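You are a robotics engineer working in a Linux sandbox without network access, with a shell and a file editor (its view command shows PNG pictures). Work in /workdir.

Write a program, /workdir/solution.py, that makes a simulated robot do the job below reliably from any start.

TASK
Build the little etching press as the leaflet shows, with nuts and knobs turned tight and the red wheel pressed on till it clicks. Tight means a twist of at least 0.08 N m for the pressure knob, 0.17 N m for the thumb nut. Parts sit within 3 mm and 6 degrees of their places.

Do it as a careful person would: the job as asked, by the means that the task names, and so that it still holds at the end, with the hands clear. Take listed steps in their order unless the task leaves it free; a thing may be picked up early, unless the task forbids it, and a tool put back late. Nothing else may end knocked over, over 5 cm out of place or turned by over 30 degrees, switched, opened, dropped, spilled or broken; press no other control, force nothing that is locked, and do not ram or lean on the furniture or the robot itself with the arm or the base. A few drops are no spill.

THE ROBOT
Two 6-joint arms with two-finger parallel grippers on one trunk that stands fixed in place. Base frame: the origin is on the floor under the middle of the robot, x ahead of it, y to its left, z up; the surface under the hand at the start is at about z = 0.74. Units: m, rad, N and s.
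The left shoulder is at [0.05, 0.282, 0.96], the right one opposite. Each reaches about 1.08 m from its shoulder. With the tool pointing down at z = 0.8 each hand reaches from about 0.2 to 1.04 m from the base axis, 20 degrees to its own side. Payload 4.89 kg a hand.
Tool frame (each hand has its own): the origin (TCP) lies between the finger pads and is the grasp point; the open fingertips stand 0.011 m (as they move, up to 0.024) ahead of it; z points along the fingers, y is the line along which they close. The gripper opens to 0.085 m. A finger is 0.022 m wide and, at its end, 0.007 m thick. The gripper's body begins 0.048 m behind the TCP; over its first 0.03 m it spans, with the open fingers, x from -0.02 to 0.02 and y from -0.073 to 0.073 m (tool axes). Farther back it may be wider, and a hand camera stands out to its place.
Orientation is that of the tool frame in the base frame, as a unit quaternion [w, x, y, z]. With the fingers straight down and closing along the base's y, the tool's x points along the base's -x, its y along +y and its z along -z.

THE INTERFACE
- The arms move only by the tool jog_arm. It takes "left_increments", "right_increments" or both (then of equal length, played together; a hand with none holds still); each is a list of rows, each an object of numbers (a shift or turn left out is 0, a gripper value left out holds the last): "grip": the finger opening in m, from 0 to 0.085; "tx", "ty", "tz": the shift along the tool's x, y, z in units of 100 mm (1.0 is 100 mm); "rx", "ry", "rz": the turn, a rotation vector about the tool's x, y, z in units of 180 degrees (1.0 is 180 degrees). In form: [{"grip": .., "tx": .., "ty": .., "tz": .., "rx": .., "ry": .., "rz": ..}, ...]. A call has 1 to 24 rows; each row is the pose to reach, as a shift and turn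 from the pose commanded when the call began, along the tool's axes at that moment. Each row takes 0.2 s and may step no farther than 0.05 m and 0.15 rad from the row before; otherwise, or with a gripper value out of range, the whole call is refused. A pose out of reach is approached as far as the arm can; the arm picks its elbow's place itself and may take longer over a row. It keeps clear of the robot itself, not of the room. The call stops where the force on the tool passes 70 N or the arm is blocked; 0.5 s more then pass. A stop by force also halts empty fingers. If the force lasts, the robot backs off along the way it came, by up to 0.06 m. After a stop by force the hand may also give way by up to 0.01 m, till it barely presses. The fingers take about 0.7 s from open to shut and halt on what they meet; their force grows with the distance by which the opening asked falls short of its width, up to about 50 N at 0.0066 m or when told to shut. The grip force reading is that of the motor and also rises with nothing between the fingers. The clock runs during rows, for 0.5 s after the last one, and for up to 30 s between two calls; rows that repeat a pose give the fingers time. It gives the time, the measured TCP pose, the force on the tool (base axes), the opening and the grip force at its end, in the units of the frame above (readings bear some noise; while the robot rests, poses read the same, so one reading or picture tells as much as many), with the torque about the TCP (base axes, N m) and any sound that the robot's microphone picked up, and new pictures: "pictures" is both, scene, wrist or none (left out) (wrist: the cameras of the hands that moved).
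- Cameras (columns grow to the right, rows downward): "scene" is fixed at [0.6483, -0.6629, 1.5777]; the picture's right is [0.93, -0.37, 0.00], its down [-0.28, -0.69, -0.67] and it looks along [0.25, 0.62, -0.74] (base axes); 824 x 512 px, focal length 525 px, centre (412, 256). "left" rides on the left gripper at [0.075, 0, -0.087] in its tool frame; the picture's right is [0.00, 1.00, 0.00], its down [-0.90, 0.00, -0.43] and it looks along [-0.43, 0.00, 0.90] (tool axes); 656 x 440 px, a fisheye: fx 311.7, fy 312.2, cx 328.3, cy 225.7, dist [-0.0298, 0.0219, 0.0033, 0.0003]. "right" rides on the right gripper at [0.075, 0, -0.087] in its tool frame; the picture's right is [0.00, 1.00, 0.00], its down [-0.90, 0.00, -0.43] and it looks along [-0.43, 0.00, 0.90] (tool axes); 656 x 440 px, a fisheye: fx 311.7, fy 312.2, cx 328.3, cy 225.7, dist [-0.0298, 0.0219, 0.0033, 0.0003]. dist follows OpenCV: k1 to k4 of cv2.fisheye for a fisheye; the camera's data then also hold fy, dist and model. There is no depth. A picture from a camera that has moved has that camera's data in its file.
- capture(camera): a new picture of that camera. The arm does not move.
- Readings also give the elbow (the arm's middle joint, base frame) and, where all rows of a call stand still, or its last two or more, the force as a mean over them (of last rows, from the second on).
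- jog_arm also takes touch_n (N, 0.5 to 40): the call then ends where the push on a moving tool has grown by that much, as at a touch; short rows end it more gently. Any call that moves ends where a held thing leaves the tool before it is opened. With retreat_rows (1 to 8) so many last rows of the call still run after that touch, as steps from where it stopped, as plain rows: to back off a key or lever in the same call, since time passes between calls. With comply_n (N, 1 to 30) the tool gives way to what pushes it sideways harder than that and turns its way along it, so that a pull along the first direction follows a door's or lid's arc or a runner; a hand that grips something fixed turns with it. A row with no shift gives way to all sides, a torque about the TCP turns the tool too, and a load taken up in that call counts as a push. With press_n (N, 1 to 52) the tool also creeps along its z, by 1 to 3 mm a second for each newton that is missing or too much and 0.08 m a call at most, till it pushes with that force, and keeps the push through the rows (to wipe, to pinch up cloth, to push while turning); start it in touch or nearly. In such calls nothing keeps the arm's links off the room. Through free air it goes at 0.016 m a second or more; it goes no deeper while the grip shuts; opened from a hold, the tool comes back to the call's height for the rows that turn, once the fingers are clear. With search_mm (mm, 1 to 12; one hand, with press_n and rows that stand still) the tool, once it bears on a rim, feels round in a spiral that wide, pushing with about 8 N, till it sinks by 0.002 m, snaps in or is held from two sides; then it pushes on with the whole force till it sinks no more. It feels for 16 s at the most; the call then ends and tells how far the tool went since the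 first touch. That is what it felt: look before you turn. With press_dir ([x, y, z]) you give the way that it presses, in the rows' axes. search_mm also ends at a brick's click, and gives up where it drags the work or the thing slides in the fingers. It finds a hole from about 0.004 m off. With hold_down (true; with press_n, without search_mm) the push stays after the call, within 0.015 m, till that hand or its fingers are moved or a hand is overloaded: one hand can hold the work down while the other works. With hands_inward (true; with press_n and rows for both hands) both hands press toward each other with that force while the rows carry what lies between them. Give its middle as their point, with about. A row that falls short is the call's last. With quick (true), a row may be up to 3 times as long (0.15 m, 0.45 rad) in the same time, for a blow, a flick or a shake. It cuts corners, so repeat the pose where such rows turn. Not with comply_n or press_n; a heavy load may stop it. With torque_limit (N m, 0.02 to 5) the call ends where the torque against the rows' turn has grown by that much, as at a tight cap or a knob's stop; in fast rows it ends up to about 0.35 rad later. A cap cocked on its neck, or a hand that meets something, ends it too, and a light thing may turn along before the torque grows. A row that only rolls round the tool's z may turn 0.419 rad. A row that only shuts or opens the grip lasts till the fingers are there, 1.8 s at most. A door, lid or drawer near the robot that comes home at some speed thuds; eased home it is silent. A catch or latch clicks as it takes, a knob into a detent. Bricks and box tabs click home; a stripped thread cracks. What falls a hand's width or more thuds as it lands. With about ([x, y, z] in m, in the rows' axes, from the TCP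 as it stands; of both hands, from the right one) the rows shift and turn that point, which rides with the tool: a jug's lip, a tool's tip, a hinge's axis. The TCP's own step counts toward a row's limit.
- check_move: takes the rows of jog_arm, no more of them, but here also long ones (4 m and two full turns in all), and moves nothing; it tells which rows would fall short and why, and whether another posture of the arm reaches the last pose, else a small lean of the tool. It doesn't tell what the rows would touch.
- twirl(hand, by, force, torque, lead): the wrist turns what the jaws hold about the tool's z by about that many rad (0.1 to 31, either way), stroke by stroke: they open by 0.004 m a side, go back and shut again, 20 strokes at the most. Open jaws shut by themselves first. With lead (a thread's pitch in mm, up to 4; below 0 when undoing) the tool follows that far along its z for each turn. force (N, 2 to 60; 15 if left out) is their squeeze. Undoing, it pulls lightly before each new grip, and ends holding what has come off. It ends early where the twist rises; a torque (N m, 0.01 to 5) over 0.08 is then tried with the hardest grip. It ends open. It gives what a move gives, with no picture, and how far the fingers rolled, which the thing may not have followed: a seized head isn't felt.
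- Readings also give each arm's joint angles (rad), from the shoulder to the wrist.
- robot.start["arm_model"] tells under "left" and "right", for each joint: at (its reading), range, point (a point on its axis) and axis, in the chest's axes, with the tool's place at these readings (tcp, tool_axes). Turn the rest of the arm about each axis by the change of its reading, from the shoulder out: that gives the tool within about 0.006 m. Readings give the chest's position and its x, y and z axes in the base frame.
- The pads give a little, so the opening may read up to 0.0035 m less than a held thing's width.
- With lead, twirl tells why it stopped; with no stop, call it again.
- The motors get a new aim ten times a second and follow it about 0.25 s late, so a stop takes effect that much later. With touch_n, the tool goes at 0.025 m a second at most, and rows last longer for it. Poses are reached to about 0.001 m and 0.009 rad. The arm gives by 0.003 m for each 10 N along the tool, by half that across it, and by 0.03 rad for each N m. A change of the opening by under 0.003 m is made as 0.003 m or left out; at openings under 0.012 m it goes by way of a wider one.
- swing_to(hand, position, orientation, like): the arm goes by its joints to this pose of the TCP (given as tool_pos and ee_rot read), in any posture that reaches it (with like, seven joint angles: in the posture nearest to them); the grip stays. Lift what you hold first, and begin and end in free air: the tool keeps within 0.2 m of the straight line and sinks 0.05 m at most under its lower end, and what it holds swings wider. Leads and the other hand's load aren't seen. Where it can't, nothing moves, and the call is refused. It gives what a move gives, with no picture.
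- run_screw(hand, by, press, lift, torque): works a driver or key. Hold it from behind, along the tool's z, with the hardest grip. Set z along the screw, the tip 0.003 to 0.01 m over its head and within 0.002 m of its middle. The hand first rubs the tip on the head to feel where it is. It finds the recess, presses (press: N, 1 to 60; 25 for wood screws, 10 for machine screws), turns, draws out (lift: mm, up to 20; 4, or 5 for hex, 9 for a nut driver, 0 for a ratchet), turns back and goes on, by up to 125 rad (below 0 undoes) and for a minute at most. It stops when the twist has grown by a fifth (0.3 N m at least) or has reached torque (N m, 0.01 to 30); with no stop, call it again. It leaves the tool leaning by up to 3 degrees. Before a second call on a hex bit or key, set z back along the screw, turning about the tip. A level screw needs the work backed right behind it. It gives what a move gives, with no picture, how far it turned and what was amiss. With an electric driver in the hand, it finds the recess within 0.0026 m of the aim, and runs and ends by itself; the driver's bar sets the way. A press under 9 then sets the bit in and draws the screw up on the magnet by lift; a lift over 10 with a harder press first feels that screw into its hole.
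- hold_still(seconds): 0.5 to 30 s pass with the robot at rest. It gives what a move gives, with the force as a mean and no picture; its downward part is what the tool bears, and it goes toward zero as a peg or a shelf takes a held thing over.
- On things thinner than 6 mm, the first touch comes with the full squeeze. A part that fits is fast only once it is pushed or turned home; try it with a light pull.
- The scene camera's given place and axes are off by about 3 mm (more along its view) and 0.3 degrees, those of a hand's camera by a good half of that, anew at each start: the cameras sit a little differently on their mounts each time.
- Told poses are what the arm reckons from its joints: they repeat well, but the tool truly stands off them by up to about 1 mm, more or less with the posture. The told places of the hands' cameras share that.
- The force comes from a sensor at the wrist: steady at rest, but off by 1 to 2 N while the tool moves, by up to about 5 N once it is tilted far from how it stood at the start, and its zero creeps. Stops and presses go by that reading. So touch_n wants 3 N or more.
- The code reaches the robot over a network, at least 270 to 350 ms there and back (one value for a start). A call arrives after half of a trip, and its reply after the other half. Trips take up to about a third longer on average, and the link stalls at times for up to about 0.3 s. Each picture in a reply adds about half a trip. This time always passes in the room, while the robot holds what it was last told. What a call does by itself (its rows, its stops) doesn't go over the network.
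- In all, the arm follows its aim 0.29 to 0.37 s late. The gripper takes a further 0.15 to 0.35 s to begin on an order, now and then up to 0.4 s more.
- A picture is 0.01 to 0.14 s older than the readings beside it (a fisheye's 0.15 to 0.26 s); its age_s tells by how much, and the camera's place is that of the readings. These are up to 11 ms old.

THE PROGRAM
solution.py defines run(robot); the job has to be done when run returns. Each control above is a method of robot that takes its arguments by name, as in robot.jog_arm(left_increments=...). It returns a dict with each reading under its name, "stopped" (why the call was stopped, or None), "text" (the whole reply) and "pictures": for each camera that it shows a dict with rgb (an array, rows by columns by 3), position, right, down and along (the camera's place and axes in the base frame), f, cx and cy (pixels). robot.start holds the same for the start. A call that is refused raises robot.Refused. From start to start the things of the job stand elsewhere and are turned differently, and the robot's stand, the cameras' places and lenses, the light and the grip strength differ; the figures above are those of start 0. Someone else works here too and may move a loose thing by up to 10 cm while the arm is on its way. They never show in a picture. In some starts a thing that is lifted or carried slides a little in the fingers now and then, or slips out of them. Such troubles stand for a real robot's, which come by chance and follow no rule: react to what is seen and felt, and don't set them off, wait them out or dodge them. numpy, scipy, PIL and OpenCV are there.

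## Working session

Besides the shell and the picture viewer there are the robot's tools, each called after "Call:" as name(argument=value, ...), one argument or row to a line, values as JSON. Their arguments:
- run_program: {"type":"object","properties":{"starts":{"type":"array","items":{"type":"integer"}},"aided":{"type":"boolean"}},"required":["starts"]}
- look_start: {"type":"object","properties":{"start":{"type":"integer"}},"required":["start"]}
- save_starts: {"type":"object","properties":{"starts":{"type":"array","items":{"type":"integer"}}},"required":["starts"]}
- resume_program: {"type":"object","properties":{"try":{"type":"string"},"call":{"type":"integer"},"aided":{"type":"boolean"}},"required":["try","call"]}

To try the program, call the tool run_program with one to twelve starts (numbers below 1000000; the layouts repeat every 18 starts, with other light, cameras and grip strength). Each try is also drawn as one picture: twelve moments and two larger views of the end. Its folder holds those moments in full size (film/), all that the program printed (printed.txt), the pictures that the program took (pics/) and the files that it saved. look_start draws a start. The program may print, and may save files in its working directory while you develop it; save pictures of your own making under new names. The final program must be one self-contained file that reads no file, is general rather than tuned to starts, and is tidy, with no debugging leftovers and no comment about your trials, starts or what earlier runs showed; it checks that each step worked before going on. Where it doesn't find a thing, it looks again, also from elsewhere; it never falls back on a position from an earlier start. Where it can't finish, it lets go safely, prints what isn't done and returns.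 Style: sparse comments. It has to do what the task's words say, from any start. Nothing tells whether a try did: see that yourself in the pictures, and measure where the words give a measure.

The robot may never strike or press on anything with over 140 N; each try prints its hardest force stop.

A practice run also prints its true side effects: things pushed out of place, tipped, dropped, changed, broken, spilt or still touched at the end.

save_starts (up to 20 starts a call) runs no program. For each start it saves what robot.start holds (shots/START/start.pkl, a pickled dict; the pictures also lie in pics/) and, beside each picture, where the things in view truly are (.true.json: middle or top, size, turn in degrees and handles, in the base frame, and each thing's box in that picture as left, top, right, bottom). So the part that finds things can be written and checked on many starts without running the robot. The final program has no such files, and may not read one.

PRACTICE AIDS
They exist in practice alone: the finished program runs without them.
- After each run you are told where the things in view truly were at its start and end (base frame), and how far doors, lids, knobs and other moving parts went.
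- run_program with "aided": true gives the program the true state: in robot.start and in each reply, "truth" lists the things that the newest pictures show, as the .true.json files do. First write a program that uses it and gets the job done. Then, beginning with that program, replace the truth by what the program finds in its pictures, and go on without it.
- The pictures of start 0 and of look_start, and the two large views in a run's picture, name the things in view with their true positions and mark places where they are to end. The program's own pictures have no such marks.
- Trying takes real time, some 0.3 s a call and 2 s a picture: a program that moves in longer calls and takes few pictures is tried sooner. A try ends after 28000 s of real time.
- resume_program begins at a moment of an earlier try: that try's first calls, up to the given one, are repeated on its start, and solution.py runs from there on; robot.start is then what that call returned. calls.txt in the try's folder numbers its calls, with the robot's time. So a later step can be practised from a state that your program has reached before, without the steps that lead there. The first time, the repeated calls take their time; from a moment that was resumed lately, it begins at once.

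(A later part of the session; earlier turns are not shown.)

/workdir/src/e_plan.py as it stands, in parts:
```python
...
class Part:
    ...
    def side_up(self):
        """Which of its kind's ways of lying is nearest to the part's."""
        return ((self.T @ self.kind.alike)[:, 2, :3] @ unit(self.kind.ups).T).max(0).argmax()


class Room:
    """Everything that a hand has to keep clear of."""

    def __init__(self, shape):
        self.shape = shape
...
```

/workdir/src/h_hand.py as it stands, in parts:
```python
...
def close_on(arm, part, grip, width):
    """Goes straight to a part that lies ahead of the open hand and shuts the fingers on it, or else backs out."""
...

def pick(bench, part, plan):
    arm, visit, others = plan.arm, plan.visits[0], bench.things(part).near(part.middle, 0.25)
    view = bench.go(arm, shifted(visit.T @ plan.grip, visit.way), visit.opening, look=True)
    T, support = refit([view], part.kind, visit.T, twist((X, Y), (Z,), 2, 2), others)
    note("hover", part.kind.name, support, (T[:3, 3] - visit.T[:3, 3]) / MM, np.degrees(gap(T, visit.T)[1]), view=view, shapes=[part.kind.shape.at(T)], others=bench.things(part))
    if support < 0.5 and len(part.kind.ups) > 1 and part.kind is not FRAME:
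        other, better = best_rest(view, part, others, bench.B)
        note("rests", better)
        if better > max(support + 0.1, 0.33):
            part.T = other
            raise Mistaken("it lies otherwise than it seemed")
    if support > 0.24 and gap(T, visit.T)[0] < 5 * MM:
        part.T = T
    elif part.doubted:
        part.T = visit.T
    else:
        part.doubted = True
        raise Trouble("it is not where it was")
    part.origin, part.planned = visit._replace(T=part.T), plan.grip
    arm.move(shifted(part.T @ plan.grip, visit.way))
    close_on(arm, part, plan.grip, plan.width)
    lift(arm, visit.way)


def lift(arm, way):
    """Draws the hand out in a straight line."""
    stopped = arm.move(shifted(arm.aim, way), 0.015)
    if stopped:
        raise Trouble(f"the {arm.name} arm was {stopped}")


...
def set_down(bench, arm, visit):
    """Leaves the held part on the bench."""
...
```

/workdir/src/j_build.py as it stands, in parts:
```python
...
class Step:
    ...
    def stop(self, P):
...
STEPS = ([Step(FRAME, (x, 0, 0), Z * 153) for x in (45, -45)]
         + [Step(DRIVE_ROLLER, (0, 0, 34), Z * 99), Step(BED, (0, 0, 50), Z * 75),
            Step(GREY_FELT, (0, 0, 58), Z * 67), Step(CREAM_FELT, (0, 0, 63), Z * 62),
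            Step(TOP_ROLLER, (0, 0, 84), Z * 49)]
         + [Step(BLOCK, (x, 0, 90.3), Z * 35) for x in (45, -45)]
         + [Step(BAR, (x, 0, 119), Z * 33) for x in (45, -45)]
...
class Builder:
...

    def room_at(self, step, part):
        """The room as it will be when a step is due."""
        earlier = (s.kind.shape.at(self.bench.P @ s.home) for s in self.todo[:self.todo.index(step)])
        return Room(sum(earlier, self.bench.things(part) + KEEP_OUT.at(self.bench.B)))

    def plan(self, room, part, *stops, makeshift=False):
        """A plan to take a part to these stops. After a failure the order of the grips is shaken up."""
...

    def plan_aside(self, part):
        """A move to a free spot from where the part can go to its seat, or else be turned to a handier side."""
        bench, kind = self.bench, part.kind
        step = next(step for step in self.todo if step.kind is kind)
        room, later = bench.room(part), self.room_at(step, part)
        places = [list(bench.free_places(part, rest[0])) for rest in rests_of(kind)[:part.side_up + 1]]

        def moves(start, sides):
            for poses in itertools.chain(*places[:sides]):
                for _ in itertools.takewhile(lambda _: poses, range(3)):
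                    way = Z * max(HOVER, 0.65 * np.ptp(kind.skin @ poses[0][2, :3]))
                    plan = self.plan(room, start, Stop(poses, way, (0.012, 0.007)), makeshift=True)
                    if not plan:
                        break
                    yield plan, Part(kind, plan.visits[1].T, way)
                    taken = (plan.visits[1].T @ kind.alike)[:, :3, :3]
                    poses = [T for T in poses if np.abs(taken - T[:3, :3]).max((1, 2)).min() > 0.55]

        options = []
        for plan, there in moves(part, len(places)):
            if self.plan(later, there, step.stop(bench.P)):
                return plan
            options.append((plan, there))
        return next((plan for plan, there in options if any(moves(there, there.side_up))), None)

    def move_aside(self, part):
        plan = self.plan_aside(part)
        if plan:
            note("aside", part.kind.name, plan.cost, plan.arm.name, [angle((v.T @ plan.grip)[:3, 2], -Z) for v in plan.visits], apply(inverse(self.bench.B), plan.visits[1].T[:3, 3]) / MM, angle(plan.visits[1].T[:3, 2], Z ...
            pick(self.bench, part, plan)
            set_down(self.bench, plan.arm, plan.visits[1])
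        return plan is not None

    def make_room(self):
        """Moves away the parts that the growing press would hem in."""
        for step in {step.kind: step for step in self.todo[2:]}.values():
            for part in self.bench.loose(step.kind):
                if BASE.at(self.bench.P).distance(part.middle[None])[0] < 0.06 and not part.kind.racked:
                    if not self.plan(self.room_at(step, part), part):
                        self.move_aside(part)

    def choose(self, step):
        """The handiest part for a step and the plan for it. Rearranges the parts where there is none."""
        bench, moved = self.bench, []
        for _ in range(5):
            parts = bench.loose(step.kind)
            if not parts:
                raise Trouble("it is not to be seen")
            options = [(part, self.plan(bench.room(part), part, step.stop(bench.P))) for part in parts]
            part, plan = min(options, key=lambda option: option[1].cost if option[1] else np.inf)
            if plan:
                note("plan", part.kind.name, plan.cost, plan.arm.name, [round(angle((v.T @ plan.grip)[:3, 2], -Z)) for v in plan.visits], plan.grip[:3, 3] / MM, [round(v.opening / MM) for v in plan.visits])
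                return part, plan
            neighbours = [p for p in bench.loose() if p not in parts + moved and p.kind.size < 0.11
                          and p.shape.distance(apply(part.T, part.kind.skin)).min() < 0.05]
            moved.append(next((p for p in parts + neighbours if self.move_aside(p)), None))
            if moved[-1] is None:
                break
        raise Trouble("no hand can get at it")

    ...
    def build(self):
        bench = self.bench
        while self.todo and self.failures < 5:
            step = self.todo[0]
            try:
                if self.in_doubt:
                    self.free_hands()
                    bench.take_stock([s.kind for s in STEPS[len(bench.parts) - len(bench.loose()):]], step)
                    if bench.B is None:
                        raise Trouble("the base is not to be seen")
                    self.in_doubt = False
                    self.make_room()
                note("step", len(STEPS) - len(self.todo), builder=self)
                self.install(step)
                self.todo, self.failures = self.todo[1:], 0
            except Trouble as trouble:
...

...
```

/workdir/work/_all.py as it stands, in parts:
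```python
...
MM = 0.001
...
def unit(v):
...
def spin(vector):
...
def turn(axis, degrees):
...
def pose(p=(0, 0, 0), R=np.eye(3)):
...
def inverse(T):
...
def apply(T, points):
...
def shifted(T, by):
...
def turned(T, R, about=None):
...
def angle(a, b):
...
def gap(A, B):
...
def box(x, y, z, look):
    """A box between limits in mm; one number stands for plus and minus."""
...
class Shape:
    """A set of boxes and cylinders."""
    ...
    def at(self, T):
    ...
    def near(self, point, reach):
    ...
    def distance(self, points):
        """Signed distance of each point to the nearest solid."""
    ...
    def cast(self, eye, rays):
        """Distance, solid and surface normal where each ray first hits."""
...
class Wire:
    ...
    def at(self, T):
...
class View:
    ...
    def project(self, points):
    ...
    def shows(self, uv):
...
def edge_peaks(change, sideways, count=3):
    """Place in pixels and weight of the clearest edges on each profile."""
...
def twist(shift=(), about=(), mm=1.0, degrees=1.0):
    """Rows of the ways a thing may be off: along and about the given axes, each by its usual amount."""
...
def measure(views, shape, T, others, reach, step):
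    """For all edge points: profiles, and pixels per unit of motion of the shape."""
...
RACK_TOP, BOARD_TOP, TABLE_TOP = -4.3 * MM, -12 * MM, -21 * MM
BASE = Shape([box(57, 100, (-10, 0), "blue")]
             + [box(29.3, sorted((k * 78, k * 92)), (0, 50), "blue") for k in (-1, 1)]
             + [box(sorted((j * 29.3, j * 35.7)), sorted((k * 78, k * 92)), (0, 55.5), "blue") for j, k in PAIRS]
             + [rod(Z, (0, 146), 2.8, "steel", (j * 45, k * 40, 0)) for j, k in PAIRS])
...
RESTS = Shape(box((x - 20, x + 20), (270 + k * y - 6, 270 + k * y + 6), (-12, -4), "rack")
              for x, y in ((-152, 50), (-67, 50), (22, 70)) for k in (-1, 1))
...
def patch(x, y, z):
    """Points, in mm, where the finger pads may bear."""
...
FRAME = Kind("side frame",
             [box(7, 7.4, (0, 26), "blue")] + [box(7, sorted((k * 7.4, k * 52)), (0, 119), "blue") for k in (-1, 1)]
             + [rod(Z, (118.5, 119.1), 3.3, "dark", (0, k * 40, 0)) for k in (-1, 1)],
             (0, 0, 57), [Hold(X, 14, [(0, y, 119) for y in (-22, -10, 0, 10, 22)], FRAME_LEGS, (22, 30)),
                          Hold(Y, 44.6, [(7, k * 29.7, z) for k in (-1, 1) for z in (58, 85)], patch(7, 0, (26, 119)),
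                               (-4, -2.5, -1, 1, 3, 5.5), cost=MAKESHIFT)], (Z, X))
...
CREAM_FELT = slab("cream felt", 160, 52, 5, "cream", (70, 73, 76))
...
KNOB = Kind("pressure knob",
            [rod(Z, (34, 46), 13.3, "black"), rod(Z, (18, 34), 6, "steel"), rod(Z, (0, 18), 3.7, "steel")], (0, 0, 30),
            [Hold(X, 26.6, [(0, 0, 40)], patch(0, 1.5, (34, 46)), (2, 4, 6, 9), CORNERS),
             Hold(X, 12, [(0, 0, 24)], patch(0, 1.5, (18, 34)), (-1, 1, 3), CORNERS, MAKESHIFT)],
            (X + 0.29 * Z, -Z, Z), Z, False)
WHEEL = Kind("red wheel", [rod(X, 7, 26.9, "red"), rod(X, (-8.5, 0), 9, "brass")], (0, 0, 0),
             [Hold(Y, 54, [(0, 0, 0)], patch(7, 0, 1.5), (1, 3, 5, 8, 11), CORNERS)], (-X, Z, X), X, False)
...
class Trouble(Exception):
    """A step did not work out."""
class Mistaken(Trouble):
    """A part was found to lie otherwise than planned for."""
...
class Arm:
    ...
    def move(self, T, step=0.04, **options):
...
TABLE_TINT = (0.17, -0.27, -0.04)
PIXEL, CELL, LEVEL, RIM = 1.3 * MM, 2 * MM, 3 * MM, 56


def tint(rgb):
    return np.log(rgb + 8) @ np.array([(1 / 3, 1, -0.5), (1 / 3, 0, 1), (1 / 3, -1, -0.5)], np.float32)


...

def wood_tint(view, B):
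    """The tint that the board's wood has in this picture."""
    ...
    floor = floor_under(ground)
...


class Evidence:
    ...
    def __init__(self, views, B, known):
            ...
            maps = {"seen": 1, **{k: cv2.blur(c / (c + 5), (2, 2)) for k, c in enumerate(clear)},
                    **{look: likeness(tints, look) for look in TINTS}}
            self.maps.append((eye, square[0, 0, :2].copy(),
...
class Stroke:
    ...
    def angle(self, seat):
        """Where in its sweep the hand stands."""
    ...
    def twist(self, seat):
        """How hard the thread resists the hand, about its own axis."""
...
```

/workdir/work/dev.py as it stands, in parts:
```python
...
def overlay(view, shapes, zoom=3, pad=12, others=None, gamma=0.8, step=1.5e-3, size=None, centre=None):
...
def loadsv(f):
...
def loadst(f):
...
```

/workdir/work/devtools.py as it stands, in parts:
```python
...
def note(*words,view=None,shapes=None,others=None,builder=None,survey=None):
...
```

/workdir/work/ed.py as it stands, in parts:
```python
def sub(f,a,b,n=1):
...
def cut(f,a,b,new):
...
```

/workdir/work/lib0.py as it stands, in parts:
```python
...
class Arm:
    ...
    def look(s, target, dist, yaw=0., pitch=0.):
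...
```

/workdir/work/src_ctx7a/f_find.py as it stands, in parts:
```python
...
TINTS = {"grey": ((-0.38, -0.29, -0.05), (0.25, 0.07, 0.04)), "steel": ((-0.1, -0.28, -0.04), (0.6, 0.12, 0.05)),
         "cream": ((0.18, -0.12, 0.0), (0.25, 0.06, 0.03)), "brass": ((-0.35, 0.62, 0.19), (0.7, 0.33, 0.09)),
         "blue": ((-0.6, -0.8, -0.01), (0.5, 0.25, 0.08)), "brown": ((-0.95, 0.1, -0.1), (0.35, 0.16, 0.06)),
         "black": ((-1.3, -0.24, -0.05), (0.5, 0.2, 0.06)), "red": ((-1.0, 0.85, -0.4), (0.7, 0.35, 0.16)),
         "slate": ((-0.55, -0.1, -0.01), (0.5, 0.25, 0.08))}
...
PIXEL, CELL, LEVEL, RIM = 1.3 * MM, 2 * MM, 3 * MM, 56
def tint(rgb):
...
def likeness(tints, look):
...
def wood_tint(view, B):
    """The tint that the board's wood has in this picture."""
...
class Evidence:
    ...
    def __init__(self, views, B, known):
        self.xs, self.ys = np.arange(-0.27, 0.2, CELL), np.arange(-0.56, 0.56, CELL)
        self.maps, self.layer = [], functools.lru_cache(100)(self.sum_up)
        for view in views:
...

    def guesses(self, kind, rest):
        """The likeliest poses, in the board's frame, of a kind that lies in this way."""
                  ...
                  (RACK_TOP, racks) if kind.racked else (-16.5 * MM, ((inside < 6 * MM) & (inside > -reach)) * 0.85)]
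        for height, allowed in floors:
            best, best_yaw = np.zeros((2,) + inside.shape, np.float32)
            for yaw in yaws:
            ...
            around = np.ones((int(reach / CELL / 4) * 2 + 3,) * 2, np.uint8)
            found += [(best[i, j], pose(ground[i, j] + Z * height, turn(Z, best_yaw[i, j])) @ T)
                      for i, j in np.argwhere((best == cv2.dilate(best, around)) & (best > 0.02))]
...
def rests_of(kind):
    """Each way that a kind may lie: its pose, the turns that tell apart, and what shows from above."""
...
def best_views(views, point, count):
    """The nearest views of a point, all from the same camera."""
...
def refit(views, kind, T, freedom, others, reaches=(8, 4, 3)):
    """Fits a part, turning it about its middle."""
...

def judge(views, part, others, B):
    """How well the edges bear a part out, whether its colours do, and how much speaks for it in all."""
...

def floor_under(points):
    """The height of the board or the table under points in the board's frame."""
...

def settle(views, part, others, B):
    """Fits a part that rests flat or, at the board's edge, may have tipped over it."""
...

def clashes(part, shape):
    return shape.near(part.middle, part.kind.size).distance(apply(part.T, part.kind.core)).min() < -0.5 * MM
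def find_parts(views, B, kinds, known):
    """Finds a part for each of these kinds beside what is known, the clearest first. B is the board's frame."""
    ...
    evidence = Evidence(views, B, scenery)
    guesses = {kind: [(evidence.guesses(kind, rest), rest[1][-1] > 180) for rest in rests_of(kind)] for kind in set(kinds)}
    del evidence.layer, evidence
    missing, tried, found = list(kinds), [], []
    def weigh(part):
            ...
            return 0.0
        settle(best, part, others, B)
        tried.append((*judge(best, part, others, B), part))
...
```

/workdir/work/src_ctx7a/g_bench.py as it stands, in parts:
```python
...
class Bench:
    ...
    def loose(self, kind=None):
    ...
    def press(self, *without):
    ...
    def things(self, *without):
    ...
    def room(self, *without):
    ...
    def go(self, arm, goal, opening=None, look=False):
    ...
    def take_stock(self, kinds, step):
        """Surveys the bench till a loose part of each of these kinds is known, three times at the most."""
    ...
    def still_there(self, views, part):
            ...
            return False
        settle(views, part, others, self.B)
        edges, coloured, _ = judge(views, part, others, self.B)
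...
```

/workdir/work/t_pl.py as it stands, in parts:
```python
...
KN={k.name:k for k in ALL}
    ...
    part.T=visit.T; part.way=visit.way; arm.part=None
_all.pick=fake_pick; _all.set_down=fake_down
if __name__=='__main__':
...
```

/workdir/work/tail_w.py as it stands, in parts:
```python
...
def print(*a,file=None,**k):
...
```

```bash
cd /workdir/work; python3 - <<'EOF'
from ed import *
cut('src/f_find.py','def judge(views','def floor_under','''def backing(views, part, others):
    """How well the views bear out each point of a part's edges, and the mean of that across its weakest way."""
    middle = pose(part.middle)
    found = measure(views, part.shape.at(inverse(middle)), middle, others, 3, 1.5 * MM)
    if not found:
        return np.zeros(1), 0.0
    (place, weight), J = edge_peaks(*found[:2]), found[2][:, :2]
    edges = (weight * np.exp(-place ** 2 / 2)).max(1)
    return edges, np.linalg.eigvals(np.linalg.solve(J.T @ J + np.eye(2), (J.T * edges) @ J)).real.min()


def judge(views, part, others, B):
    """How well the edges bear a part out, whether its colours do, and how much speaks for it in all."""
    shape, looks, tints = part.shape, [], []
    points = apply(part.T, part.kind.skin[::len(part.kind.skin) // 500 + 1]) * 0.85 + part.middle * 0.15
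    for view in views:
        rays, uv = unit(points - view.eye), view.project(points)
        depth, solid, _ = shape.cast(view.eye, rays)
        seen = (depth < others.cast(view.eye, rays)[0]) & (depth < 8) & view.shows(uv)
        looks.append(shape.look[solid[seen]])
        tints.append(tint(view.colours(uv)[seen]) - wood_tint(view, B))
    looks, tints = np.concatenate(looks), np.vstack(tints)
    shown = sorted((look for look in TINTS if (looks == look).sum() > 5), key=lambda look: -(looks == look).sum())
    colours = np.array([likeness(tints[looks == look], look).mean() for look in shown])
    if not len(colours):
        return 0.0, False, 0.0
    edges, weakest = backing(views, part, others)
    total = (edges - 0.17).sum() / len(views) * (1 + (colours - 0.35).sum())
    return min(edges.mean(), 2 * weakest), colours[0] > 0.48 and colours.min() > 0.17, total


''')
cut('src/f_find.py','def settle(views','def clashes','''def drop_under(points, others):
    """How far each point stands over what lies beneath it. What towers over a point doesn't count."""
    eye = points.mean(0) + 5 * Z
    drop = others.cast(eye, unit(points - eye))[0] - np.linalg.norm(points - eye, axis=1)
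    return np.where(drop < -0.025, 1.0, drop)


TIPS = [turn(Z, way) @ X * np.radians(degrees) for degrees in (2, 4, 7, 11, 16, 22) for way in range(0, 360, 30)]


def settle(views, part, others):
    """Fits a part that rests flat or, where the ground is uneven, may have tipped."""
    kind, skin = part.kind, part.kind.skin[::len(part.kind.skin) // 400 + 1]
    flat = np.vstack([twist((X, Y), (Z,), 2.5, 4), twist((Z,), (), 0.2)])
    tipped = twist((X, Y, Z), (X, Y, Z), 1.5, np.degrees(3 * MM / kind.size))

    def let_down(tip):
        T = turned(part.T, spin(tip), part.middle)
        return shifted(T, -Z * drop_under(apply(T, skin), others).min())

    level, support = refit(views, kind, part.T, flat, others)
    fits, points = [(support + 0.03, level)], apply(part.T, skin)
    if np.ptp(points[:, 2] - drop_under(points, others)) > 2 * MM or gap(let_down(0 * X), part.T)[0] > 2 * MM:
        lowest = min([0 * X] + TIPS, key=lambda tip: apply(let_down(tip), kind.middle)[2])
        for share in (0, 0.5, 1) if lowest.any() else (0,):
            T, support = refit(views[:4], kind, let_down(lowest * share), flat, others, (8, 4))
            if support > 0.17:
                fits.append(refit(views, kind, T, tipped, others, (6, 4, 3))[::-1])
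    part.T = max(fits, key=lambda f: f[0])[1]


def rival(view, part, others):
    """Another way of lying on its spot that a close view bears out better than a part's own, or None."""
    kind = part.kind
    ground = part.middle * [1, 1, 0] + Z * apply(part.T, kind.skin)[:, 2].min()
    poses = [pose(ground, turn(Z, yaw)) @ T for T, yaws, *_ in rests_of(kind)
             for yaw in np.arange(0, yaws[-1] + 1, 15 if kind.size < 0.06 else 6)]
    fits = [refit([view], kind, T, twist((X, Y), (Z,), 3, 6), others, (12, 6, 3))[0] for T in poses]
    own, *edges = (backing([view], Part(kind, T), others)[0] for T in [part.T] + fits)
    T, best = max(zip(fits, edges), key=lambda f: (f[1] - 0.25).sum())
    note("rival", own.mean(), best.mean(), ((best - 0.25).sum() - (own - 0.25).sum()) / len(own), Part(kind, T).side_up)
    return T if best.mean() > 0.33 and (best - 0.25).sum() > (own - 0.225).sum() else None


''')
sub('src/f_find.py','settle(best, part, others, B)','settle(best, part, others)')
sub('src/g_bench.py','settle(views, part, others, self.B)','settle(views, part, others)')
cut('src/f_find.py','    def guesses(self, kind, rest):','        for height, allowed in floors:','''    def floors(self, kind, reach, tops):
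        """The heights at which a part may lie, each with how likely that is at each place."""
        ground = self.ground.reshape(-1, 3)
        inside = -Shape([box((-205, 145), 400, 900, "wood")]).distance(ground)
        racks = (RESTS.distance(ground) < 0.07) & kind.racked
        found = [(TABLE_TOP, (inside < 0) * (0.7 if reach > 0.04 else 1)), (BOARD_TOP, (inside > -5 * MM) & ~racks),
                 (RACK_TOP, racks) if kind.racked else (-16.5 * MM, ((inside < 6 * MM) & (inside > -reach)) * 0.85)]
        for height in np.unique(np.rint(tops[:, 2] / 0.005)) * 0.005:
            cells = np.rint((tops[np.abs(tops[:, 2] - height) < 0.0025] - ground[0]) / CELL).astype(int)[:, :2]
            beside = np.ones(self.ground.shape[:2], np.uint8)
            beside[tuple(np.clip(cells, 0, np.array(beside.shape) - 1).T)] = 0
            found.append((height, (cv2.distanceTransform(beside, cv2.DIST_L2, 3) * CELL < reach * 0.7) * 0.8))
        return [(height, allowed.reshape(self.ground.shape[:2])) for height, allowed in found]

    def guesses(self, kind, rest, tops):
        """The likeliest poses, in the board's frame, of a kind that lies in this way: on the bench, or on these points."""
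        T, yaws, points, tangents, spots, looks = rest
        reach, found = np.hypot(*points.T[:2]).max(), []
''')
sub('src/f_find.py','for height, allowed in floors:','for height, allowed in self.floors(kind, reach, tops):')
sub('src/f_find.py','np.zeros((2,) + inside.shape, np.float32)','np.zeros((2,) + allowed.shape, np.float32)')
sub('src/f_find.py','pose(ground[i, j] + Z * height','pose(self.ground[i, j] + Z * height')
sub('src/f_find.py','''        self.maps, self.layer = [], functools''','''        self.ground = np.stack(np.meshgrid(self.xs, self.ys, [0], indexing="ij"), -1)[:, :, 0]
        self.maps, self.layer = [], functools''')
sub('src/f_find.py','''    guesses = {kind: [(evidence.guesses(kind, rest), rest[1][-1] > 180) for rest in rests_of(kind)] for kind in set(kinds)}
''','''    tops = flat_tops((known + RESTS.at(B)).at(inverse(B))) if len(kinds) < 4 else np.zeros((0, 3))
    guesses = {kind: [(evidence.guesses(kind, rest, tops), rest[1][-1] > 180) for rest in rests_of(kind)]
               for kind in set(kinds)}
''')
sub('src/f_find.py','def clashes(','''def flat_tops(shape):
    """Points on those upper faces of a shape that are wide enough for a dropped part to stay on."""
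    faces = [Shape([s]).skin(4 * MM) for s in shape.solids if not s[0] and np.sort(s[3])[1] > 5 * MM]
    points = np.vstack([p[p[:, 2] > p[:, 2].max() - MM] for p in faces])
    return points[(points[:, 2] < 0.08) & (shape.distance(points + Z * 0.003) > 0)]


def clashes(''')
cut('src/h_hand.py','def pick(bench','def lift(','''def confirm(bench, part, view):
    """Corrects a part's pose by a view from just above it. Raises if it doesn't lie as planned for."""
    kind, planned, others = part.kind, part.T, bench.things(part).near(part.middle, 0.25)
    T, support = refit([view], kind, planned, twist((X, Y), (Z,), 2, 2), others)
    seen = Part(kind, T)
    support = min(support, 2 * backing([view], seen, others)[1])
    note("hover", part.kind.name, support, (T[:3, 3] - planned[:3, 3]) / MM, np.degrees(gap(T, planned)[1]), view=view, shapes=[part.kind.shape.at(T)], others=bench.things(part))
    if len(kind.ups) > 1 and kind is not FRAME and (support < 0.5 or not part.ready):
        other = rival(view, seen, others)
        if other is not None:
            part.T = other
            raise Mistaken("it lies otherwise than it seemed")
    if support > 0.24 and gap(T, planned)[0] < 5 * MM:
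        part.T = T
    elif support > 0.4:
        part.T = T
        raise Mistaken("it lies a little off")
    elif not part.doubted:
        part.doubted = True
        raise Trouble("it is not where it was")


def pick(bench, part, plan):
    arm, visit = plan.arm, plan.visits[0]
    view = bench.go(arm, shifted(visit.T @ plan.grip, visit.way), visit.opening, look=True)
    part.T = visit.T
    confirm(bench, part, view)
    part.origin, part.planned = visit._replace(T=part.T), plan.grip
    arm.move(shifted(part.T @ plan.grip, visit.way))
    close_on(arm, part, plan.grip, plan.width)
    lift(arm, visit.way)


''')
sub('src/e_plan.py','''@ unit(self.kind.ups).T).max(0).argmax()
''','''@ unit(self.kind.ups).T).max(0).argmax()

    @property
    def ready(self):
        """Whether it may go straight to its seat: on its side, a part's top is easily taken for its bottom."""
        return self.side_up == 0 or self.kind in (KNOB, WHEEL)
''')
sub('src/j_build.py','''    def plan_aside(self, part):''','''    def plan_home(self, room, part, step):
        return self.plan(room, part, step.stop(self.bench.P)) if part.ready else None

    def plan_aside(self, part):''')
sub('src/j_build.py','if self.plan(later, there, step.stop(bench.P)):','if self.plan_home(later, there, step):')
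sub('src/j_build.py','self.plan(bench.room(part), part, step.stop(bench.P)))','self.plan_home(bench.room(part), part, step))')
sub('src/j_build.py','''            pick(self.bench, part, plan)
            set_down(self.bench, plan.arm, plan.visits[1])
''','''            was_ready = part.ready
            pick(self.bench, part, plan)
            set_down(self.bench, plan.arm, plan.visits[1])
            if part.ready and not was_ready:
                self.take_stock()
''')
sub('src/j_build.py','''    def room_at(self''','''    def take_stock(self):
        bench = self.bench
        bench.take_stock([s.kind for s in STEPS[len(bench.parts) - len(bench.loose()):]], self.todo[0])
        if bench.B is None:
            raise Trouble("the base is not to be seen")

    def room_at(self''')
cut('src/j_build.py','                    bench.take_stock([s.kind for s in STEPS[len(bench.parts) - len(bench.loose()):]], step)','                    self.in_doubt = False','                    self.take_stock()\n')
sub('src/j_build.py','''            for part in self.bench.loose(step.kind):
                if BASE''','''            for part in self.bench.loose(step.kind):
                if part in self.bench.parts and BASE''')
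sub('work/t_pl.py','_all.pick=fake_pick;','Builder.take_stock=lambda s: None\n_all.pick=fake_pick;')
EOF
cat > t_re.py <<'EOF'
"""t_re.py RUN survey_call state_glob kind... : re-find kinds in a saved survey, other parts known from a state"""
from dev import *
run,n=sys.argv[1],int(sys.argv[2]); b=loadst(f'/workdir/runs/{run}/{sys.argv[3]}'); views=loadsv(f'/workdir/runs/{run}/survey_{n:03d}*')
kinds=[next(k for k in KN.values() if a in k.name) for a in sys.argv[4:]]
b.parts=[p for p in b.parts if p.built or p.kind not in kinds]
t=time.time(); F=find_parts(views,b.B,kinds,sum((p.shape for p in b.loose()),b.press())); print(f'{time.time()-t:.0f}s',[(p.middle*1e3,p.side_up,round(angle(p.T[:3,:3]@p.kind.ups[p.side_up],Z),1)) for p in F])
ims=[]
for p in F:
    for v in best_views(views,p.middle,3)[::2]: ims.append(overlay(v,[p.shape],pad=25,size=(390,390),others=b.things(p)))
W=np.zeros((390,390*max(1,len(ims)),3),np.uint8)
for k,im in enumerate(ims): W[:im.shape[0],k*390:k*390+im.shape[1]]=im[:390,:390]
Image.fromarray(W).save(os.environ.get('OUT','/tmp/m.png'))
EOF
export OMP_NUM_THREADS=1 OPENBLAS_NUM_THREADS=1; python3 -c "import dev"; ls ../runs/030_start57 | grep -E "^s" | tr '\n' ' '; ls ../runs/030_start36 | grep -E "^s" | tr '\n' ' '; (OUT=/tmp/a.png python3 t_re.py 030_start48 117 'st_157_step*' cream) & sleep 2;  OUT=/tmp/b.png python3 t_re.py 030_start57 $(ls ../runs/030_start57 | grep survey | sed -n 2p | cut -c8-10) 'st_041_*' frame; wait; python3 mo.py 2 780 /tmp/a.png /tmp/b.png
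```

```text
solution.py st_020_step_0.pkl st_035_step_1.pkl st_041_trouble.pkl st_101_step_1.pkl st_101_trouble.pkl st_161_step_1.pkl st_161_trouble.pkl st_221_step_1.pkl st_221_trouble.pkl st_281_step_1.pkl st_281_trouble.pkl survey_020.pkl survey_061.pkl survey_081.pkl survey_101.pkl survey_121.pkl survey_141.pkl survey_161.pkl survey_181.pkl survey_201.pkl survey_221.pkl survey_241.pkl survey_261.pkl survey_281.pkl solution.py st_060_step_0.pkl st_072_step_1.pkl st_087_step_2.pkl st_100_step_3.pkl st_115_step_4.pkl st_127_step_5.pkl st_127_trouble.pkl st_187_step_5.pkl st_187_trouble.pkl st_247_step_5.pkl st_247_trouble.pkl st_307_step_5.pkl st_307_trouble.pkl st_367_step_5.pkl st_367_trouble.pkl survey_020.pkl survey_040.pkl survey_060.pkl survey_147.pkl survey_167.pkl survey_187.pkl survey_207.pkl survey_227.pkl survey_247.pkl survey_267.pkl survey_287.pkl survey_307.pkl survey_327.pkl survey_347.pkl survey_367.pkl 35s []
found side frame 0.45 0.55 [ 34.58 289.77  11.6 ] 90.00
37s [(array([878.7 , 399.01, 772.38]), np.int64(1), np.float64(0.0))]
```

```bash
cd /workdir/work; export OMP_NUM_THREADS=1 OPENBLAS_NUM_THREADS=1; cat > t_cr.py <<'EOF'
from dev import *
ims=[]
for run,n,st,guess in (('030_start48',117,'st_177_step*',None),('030_start36',20,'st_060_step*',(-152,270,1))):
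    b=loadst(f'/workdir/runs/{run}/{st}'); views=loadsv(f'/workdir/runs/{run}/survey_{n:03d}*')
    if guess: p=Part(CREAM_FELT,b.B@pose(np.array([-152,270,-4.3])*MM)); b.parts.append(p)
    else: p=b.loose(CREAM_FELT)[0]
    vs=best_views(views,p.middle,6); others=b.things(p).near(p.middle,0.2)
    print(run,apply(inverse(b.B),p.middle)*1e3,angle(p.T[:3,2],Z),vs[0].camera); settle(vs,p,others); print('  ->',apply(inverse(b.B),p.middle)*1e3,angle(p.T[:3,2],Z),judge(vs,p,others,b.B))
    pts=apply(p.T,patch(20,70,(5,5))[::40]*MM)
    for v in vs:
        uv=v.project(pts); c=v.colours(uv)[v.shows(uv)]; t=tint(c)-wood_tint(v,b.B); print('   ',np.median(c,0),np.median(t,0),likeness(t,'cream').mean().round(2),'wood',wood_tint(v,b.B))
    ims+=[cv2.resize(v.rgb,(520,349)) for v in vs[:3]]
Image.fromarray(np.vstack([np.hstack(ims[:3]),np.hstack(ims[3:])])).save('/tmp/m.png')
EOF
python3 t_cr.py
```

```text
030_start48 [-150.63  269.25   -1.68] 0.0001620618913188485 left
  -> [-150.82  269.09   -1.89] 0.0001620618913188485 (np.float64(0.7126658592660668), np.False_, np.float64(211.18587438068303))
    [254.09 254.01 249.87] [ 0.17 -0.24 -0.02] 0.17 wood [5.4  0.26 0.02]
    [253.5  249.18 230.01] [ 0.23 -0.16  0.02] 0.85 wood [5.3  0.26 0.02]
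    [254.15 254.05 253.81] [ 0.17 -0.27 -0.04] 0.07 wood [5.4  0.27 0.04]
    [253.96 254.23 253.93] [ 0.17 -0.27 -0.04] 0.07 wood [5.4  0.27 0.04]
    [253.99 253.98 249.55] [ 0.17 -0.24 -0.01] 0.26 wood [5.39 0.26 0.02]
    [254.04 254.08 247.43] [ 0.16 -0.23 -0.02] 0.31 wood [5.4  0.25 0.03]
030_start36 [-152.   270.    -1.8] 0.00011459665254114654 left
  -> [-151.82  269.94   -2.04] 0.00011459665254114654 (np.float64(0.7027613794818254), np.False_, np.float64(222.27266282459178))
    [254.52 222.03 168.58] [ 0.18 -0.2   0.05] 0.16 wood [5.22 0.6  0.01]
    [254.68 230.52 176.23] [ 0.3  -0.25  0.09] 0.02 wood [ 5.12  0.6  -0.01]
    [254.69 246.21 187.6 ] [ 0.36 -0.3   0.12] 0.01 wood [ 5.1   0.59 -0.01]
    [254.33 221.71 168.49] [ 0.15 -0.16  0.03] 0.67 wood [5.25 0.56 0.04]
    [254.51 221.03 168.33] [ 0.14 -0.17  0.03] 0.65 wood [5.25 0.57 0.04]
    [254.48 190.21 142.23] [ 0.12 -0.14  0.01] 0.7 wood [ 5.17  0.7  -0.02]
```

View /tmp/m.png

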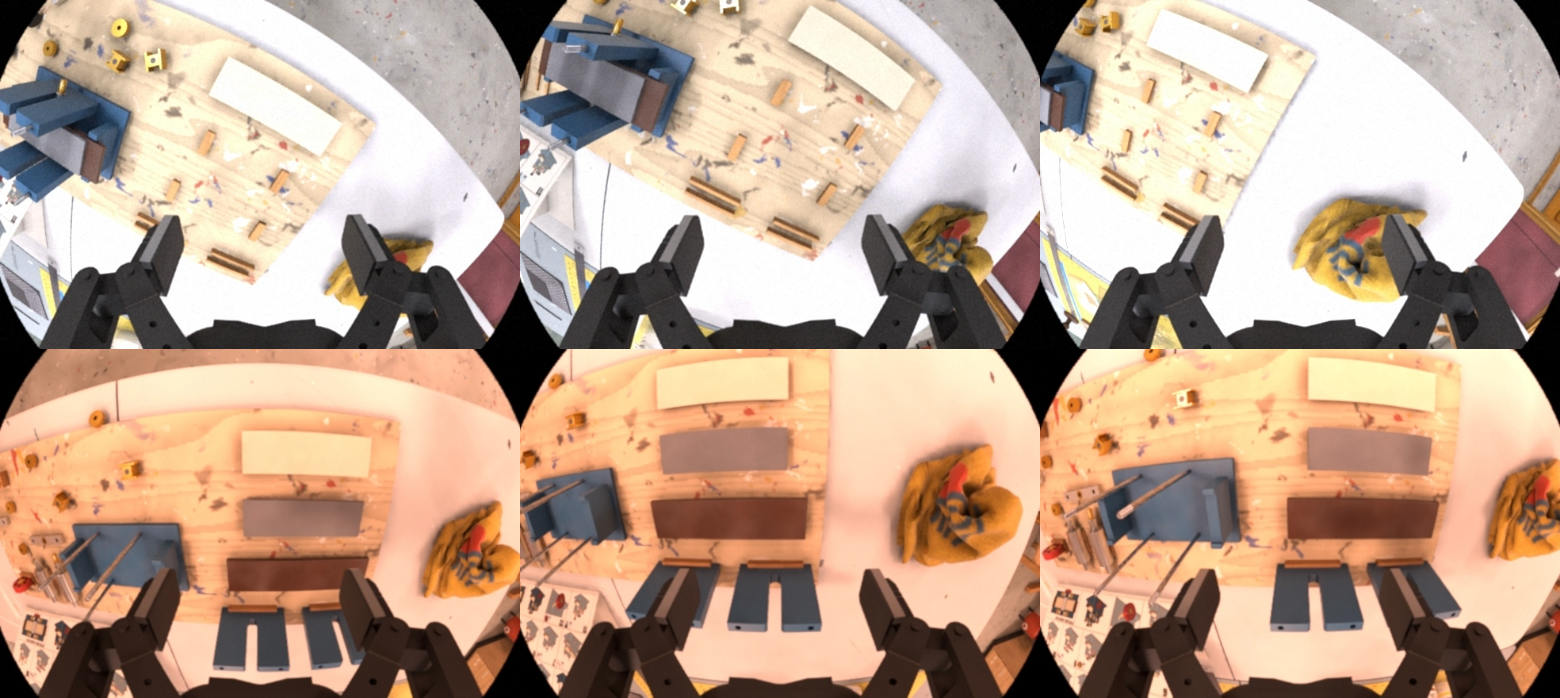

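```bash
cd /workdir/work; python3 - <<'EOF'
from ed import *
cut('src/f_find.py','def tint(rgb):','def wood_tint','''TO_TINT = np.array([(1 / 3, 1, -0.5), (1 / 3, 0, 1), (1 / 3, -1, -0.5)], np.float32)


def tint(rgb):
    return np.log(rgb + 8) @ TO_TINT


def likeness(tints, rgb, look):
    usual, spread = np.array(TINTS[look], np.float32)
    off = tints - usual
    if look == "cream":  # bright enough to clip: such a channel may stand for any higher value
        channels = off @ np.linalg.inv(TO_TINT)
        off = np.where(rgb > 250, channels.max(-1, keepdims=True), channels) @ TO_TINT
    return 1 / (1 + ((off / spread) ** 2).sum(-1) ** 2 / 4)


''')
sub('src/f_find.py','1.3 * MM, 2 * MM, 3 * MM, 56\n\n\nTO_TINT','1.3 * MM, 2 * MM, 3 * MM, 56\nTO_TINT')
sub('src/f_find.py','likeness(tints, look) for look in TINTS','likeness(tints, rgb, look) for look in TINTS')
cut('src/f_find.py','    shape, looks, tints = part.shape, [], []','    shown = sorted((look','''    shape, samples = part.shape, []
    points = apply(part.T, part.kind.skin[::len(part.kind.skin) // 500 + 1]) * 0.85 + part.middle * 0.15
    for view in views:
        rays, uv = unit(points - view.eye), view.project(points)
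        depth, solid, _ = shape.cast(view.eye, rays)
        seen = (depth < others.cast(view.eye, rays)[0]) & (depth < 8) & view.shows(uv)
        rgb = view.colours(uv)[seen]
        samples.append((shape.look[solid[seen]], rgb, tint(rgb) - wood_tint(view, B)))
    looks, rgb, tints = (np.concatenate(a) for a in zip(*samples))
''')
sub('src/f_find.py','likeness(tints[looks == look], look).mean()','likeness(tints, rgb, look)[looks == look].mean()')
EOF
cat > t_all.py <<'EOF'
"""t_all.py run... : full detection on a run's first survey, compared with what that run found"""
from dev import *
import _all
LOG=[]; _all.note=lambda *w,**k: LOG.append(w)
for run in sys.argv[1:]:
    d='/workdir/runs/'+run; views=loadsv(sorted(glob.glob(d+'/survey_*'))[0]); b=loadst(sorted(glob.glob(d+'/st_*'))[0]); LOG.clear(); t=time.time()
    F=find_parts(views,b.B,[s.kind for s in STEPS],BASE.at(b.B)); out=[]
    for p,w in zip(F,LOG):
        q=min(b.loose(p.kind) or [p],key=lambda q:np.linalg.norm(q.middle-p.middle)); dd=np.linalg.norm(q.middle-p.middle)*1e3; a=np.degrees(min(gap(p.T@A,q.T)[1] for A in p.kind.alike))
        if dd>1.5 or a>9 or w[3]<0.3 or q is p: out.append(f'{p.kind.name[-6:]} e{w[3]:.2f} d{dd:.0f} a{a:.0f} s{q.side_up}>{p.side_up}'+(f' at{np.round(w[4])}' if dd>1.5 or a>9 else ''))
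    print(run,len(F),f'{time.time()-t:.0f}s','; '.join(out),flush=True)
EOF
export OMP_NUM_THREADS=1 OPENBLAS_NUM_THREADS=1; python3 -c "import dev"; R=($(cd ../runs; ls -d 030_* 029_* 024_*)); (python3 t_all.py ${R[@]:0:15} > /tmp/a.txt 2>&1) & sleep 3; python3 t_all.py ${R[@]:15} > /tmp/b.txt 2>&1; wait; cat /tmp/a.txt /tmp/b.txt
```

```text
Still running in the background as job /tmp/bash_jobs.1000/b452be077192 (pid 30772).
```

```bash
cat /tmp/bash_jobs.1000/b452be077192/rc 2>/dev/null; echo ---; cat /tmp/a.txt; echo ---; cat /tmp/b.txt; ps aux | grep python | head
```

```text
---
Traceback (most recent call last):
  File "/workdir/work/t_all.py", line 6, in <module>
    d='/workdir/runs/'+run; views=loadsv(sorted(glob.glob(d+'/survey_*'))[0]); b=loadst(sorted(glob.glob(d+'/st_*'))[0]); LOG.clear(); t=time.time()
                                         ~~~~~~~~~~~~~~~~~~~~~~~~~~~~~~~~^^^
IndexError: list index out of range
---
029_start1075 18 84s 
029_start47 18 77s 
029_start50 18 57s 
029_start51 18 65s 
029_start52 18 67s ge bar e0.55 d0 a180 s0>3 at[ -21. -316.   -6.]; roller e0.29 d0 a0 s0>0; roller e0.29 d0 a0 s0>0
030_start1050 18 68s 
030_start1051 18 67s 
030_start1071 18 59s ge bar e0.53 d0 a180 s0>3 at[ -42. -190.   -6.]
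030_start36 17 63s m felt e0.70 d0 a0 s0>0; mb nut e0.57 d3 a8 s0>0 at[-214.  -14.  -12.]; e knob e0.61 d98 a99 s0>2 at[-154. -289.   18.]
agent    30805  0.0  0.0   4320  2644 ?        S    22:54   0:00 grep python
```

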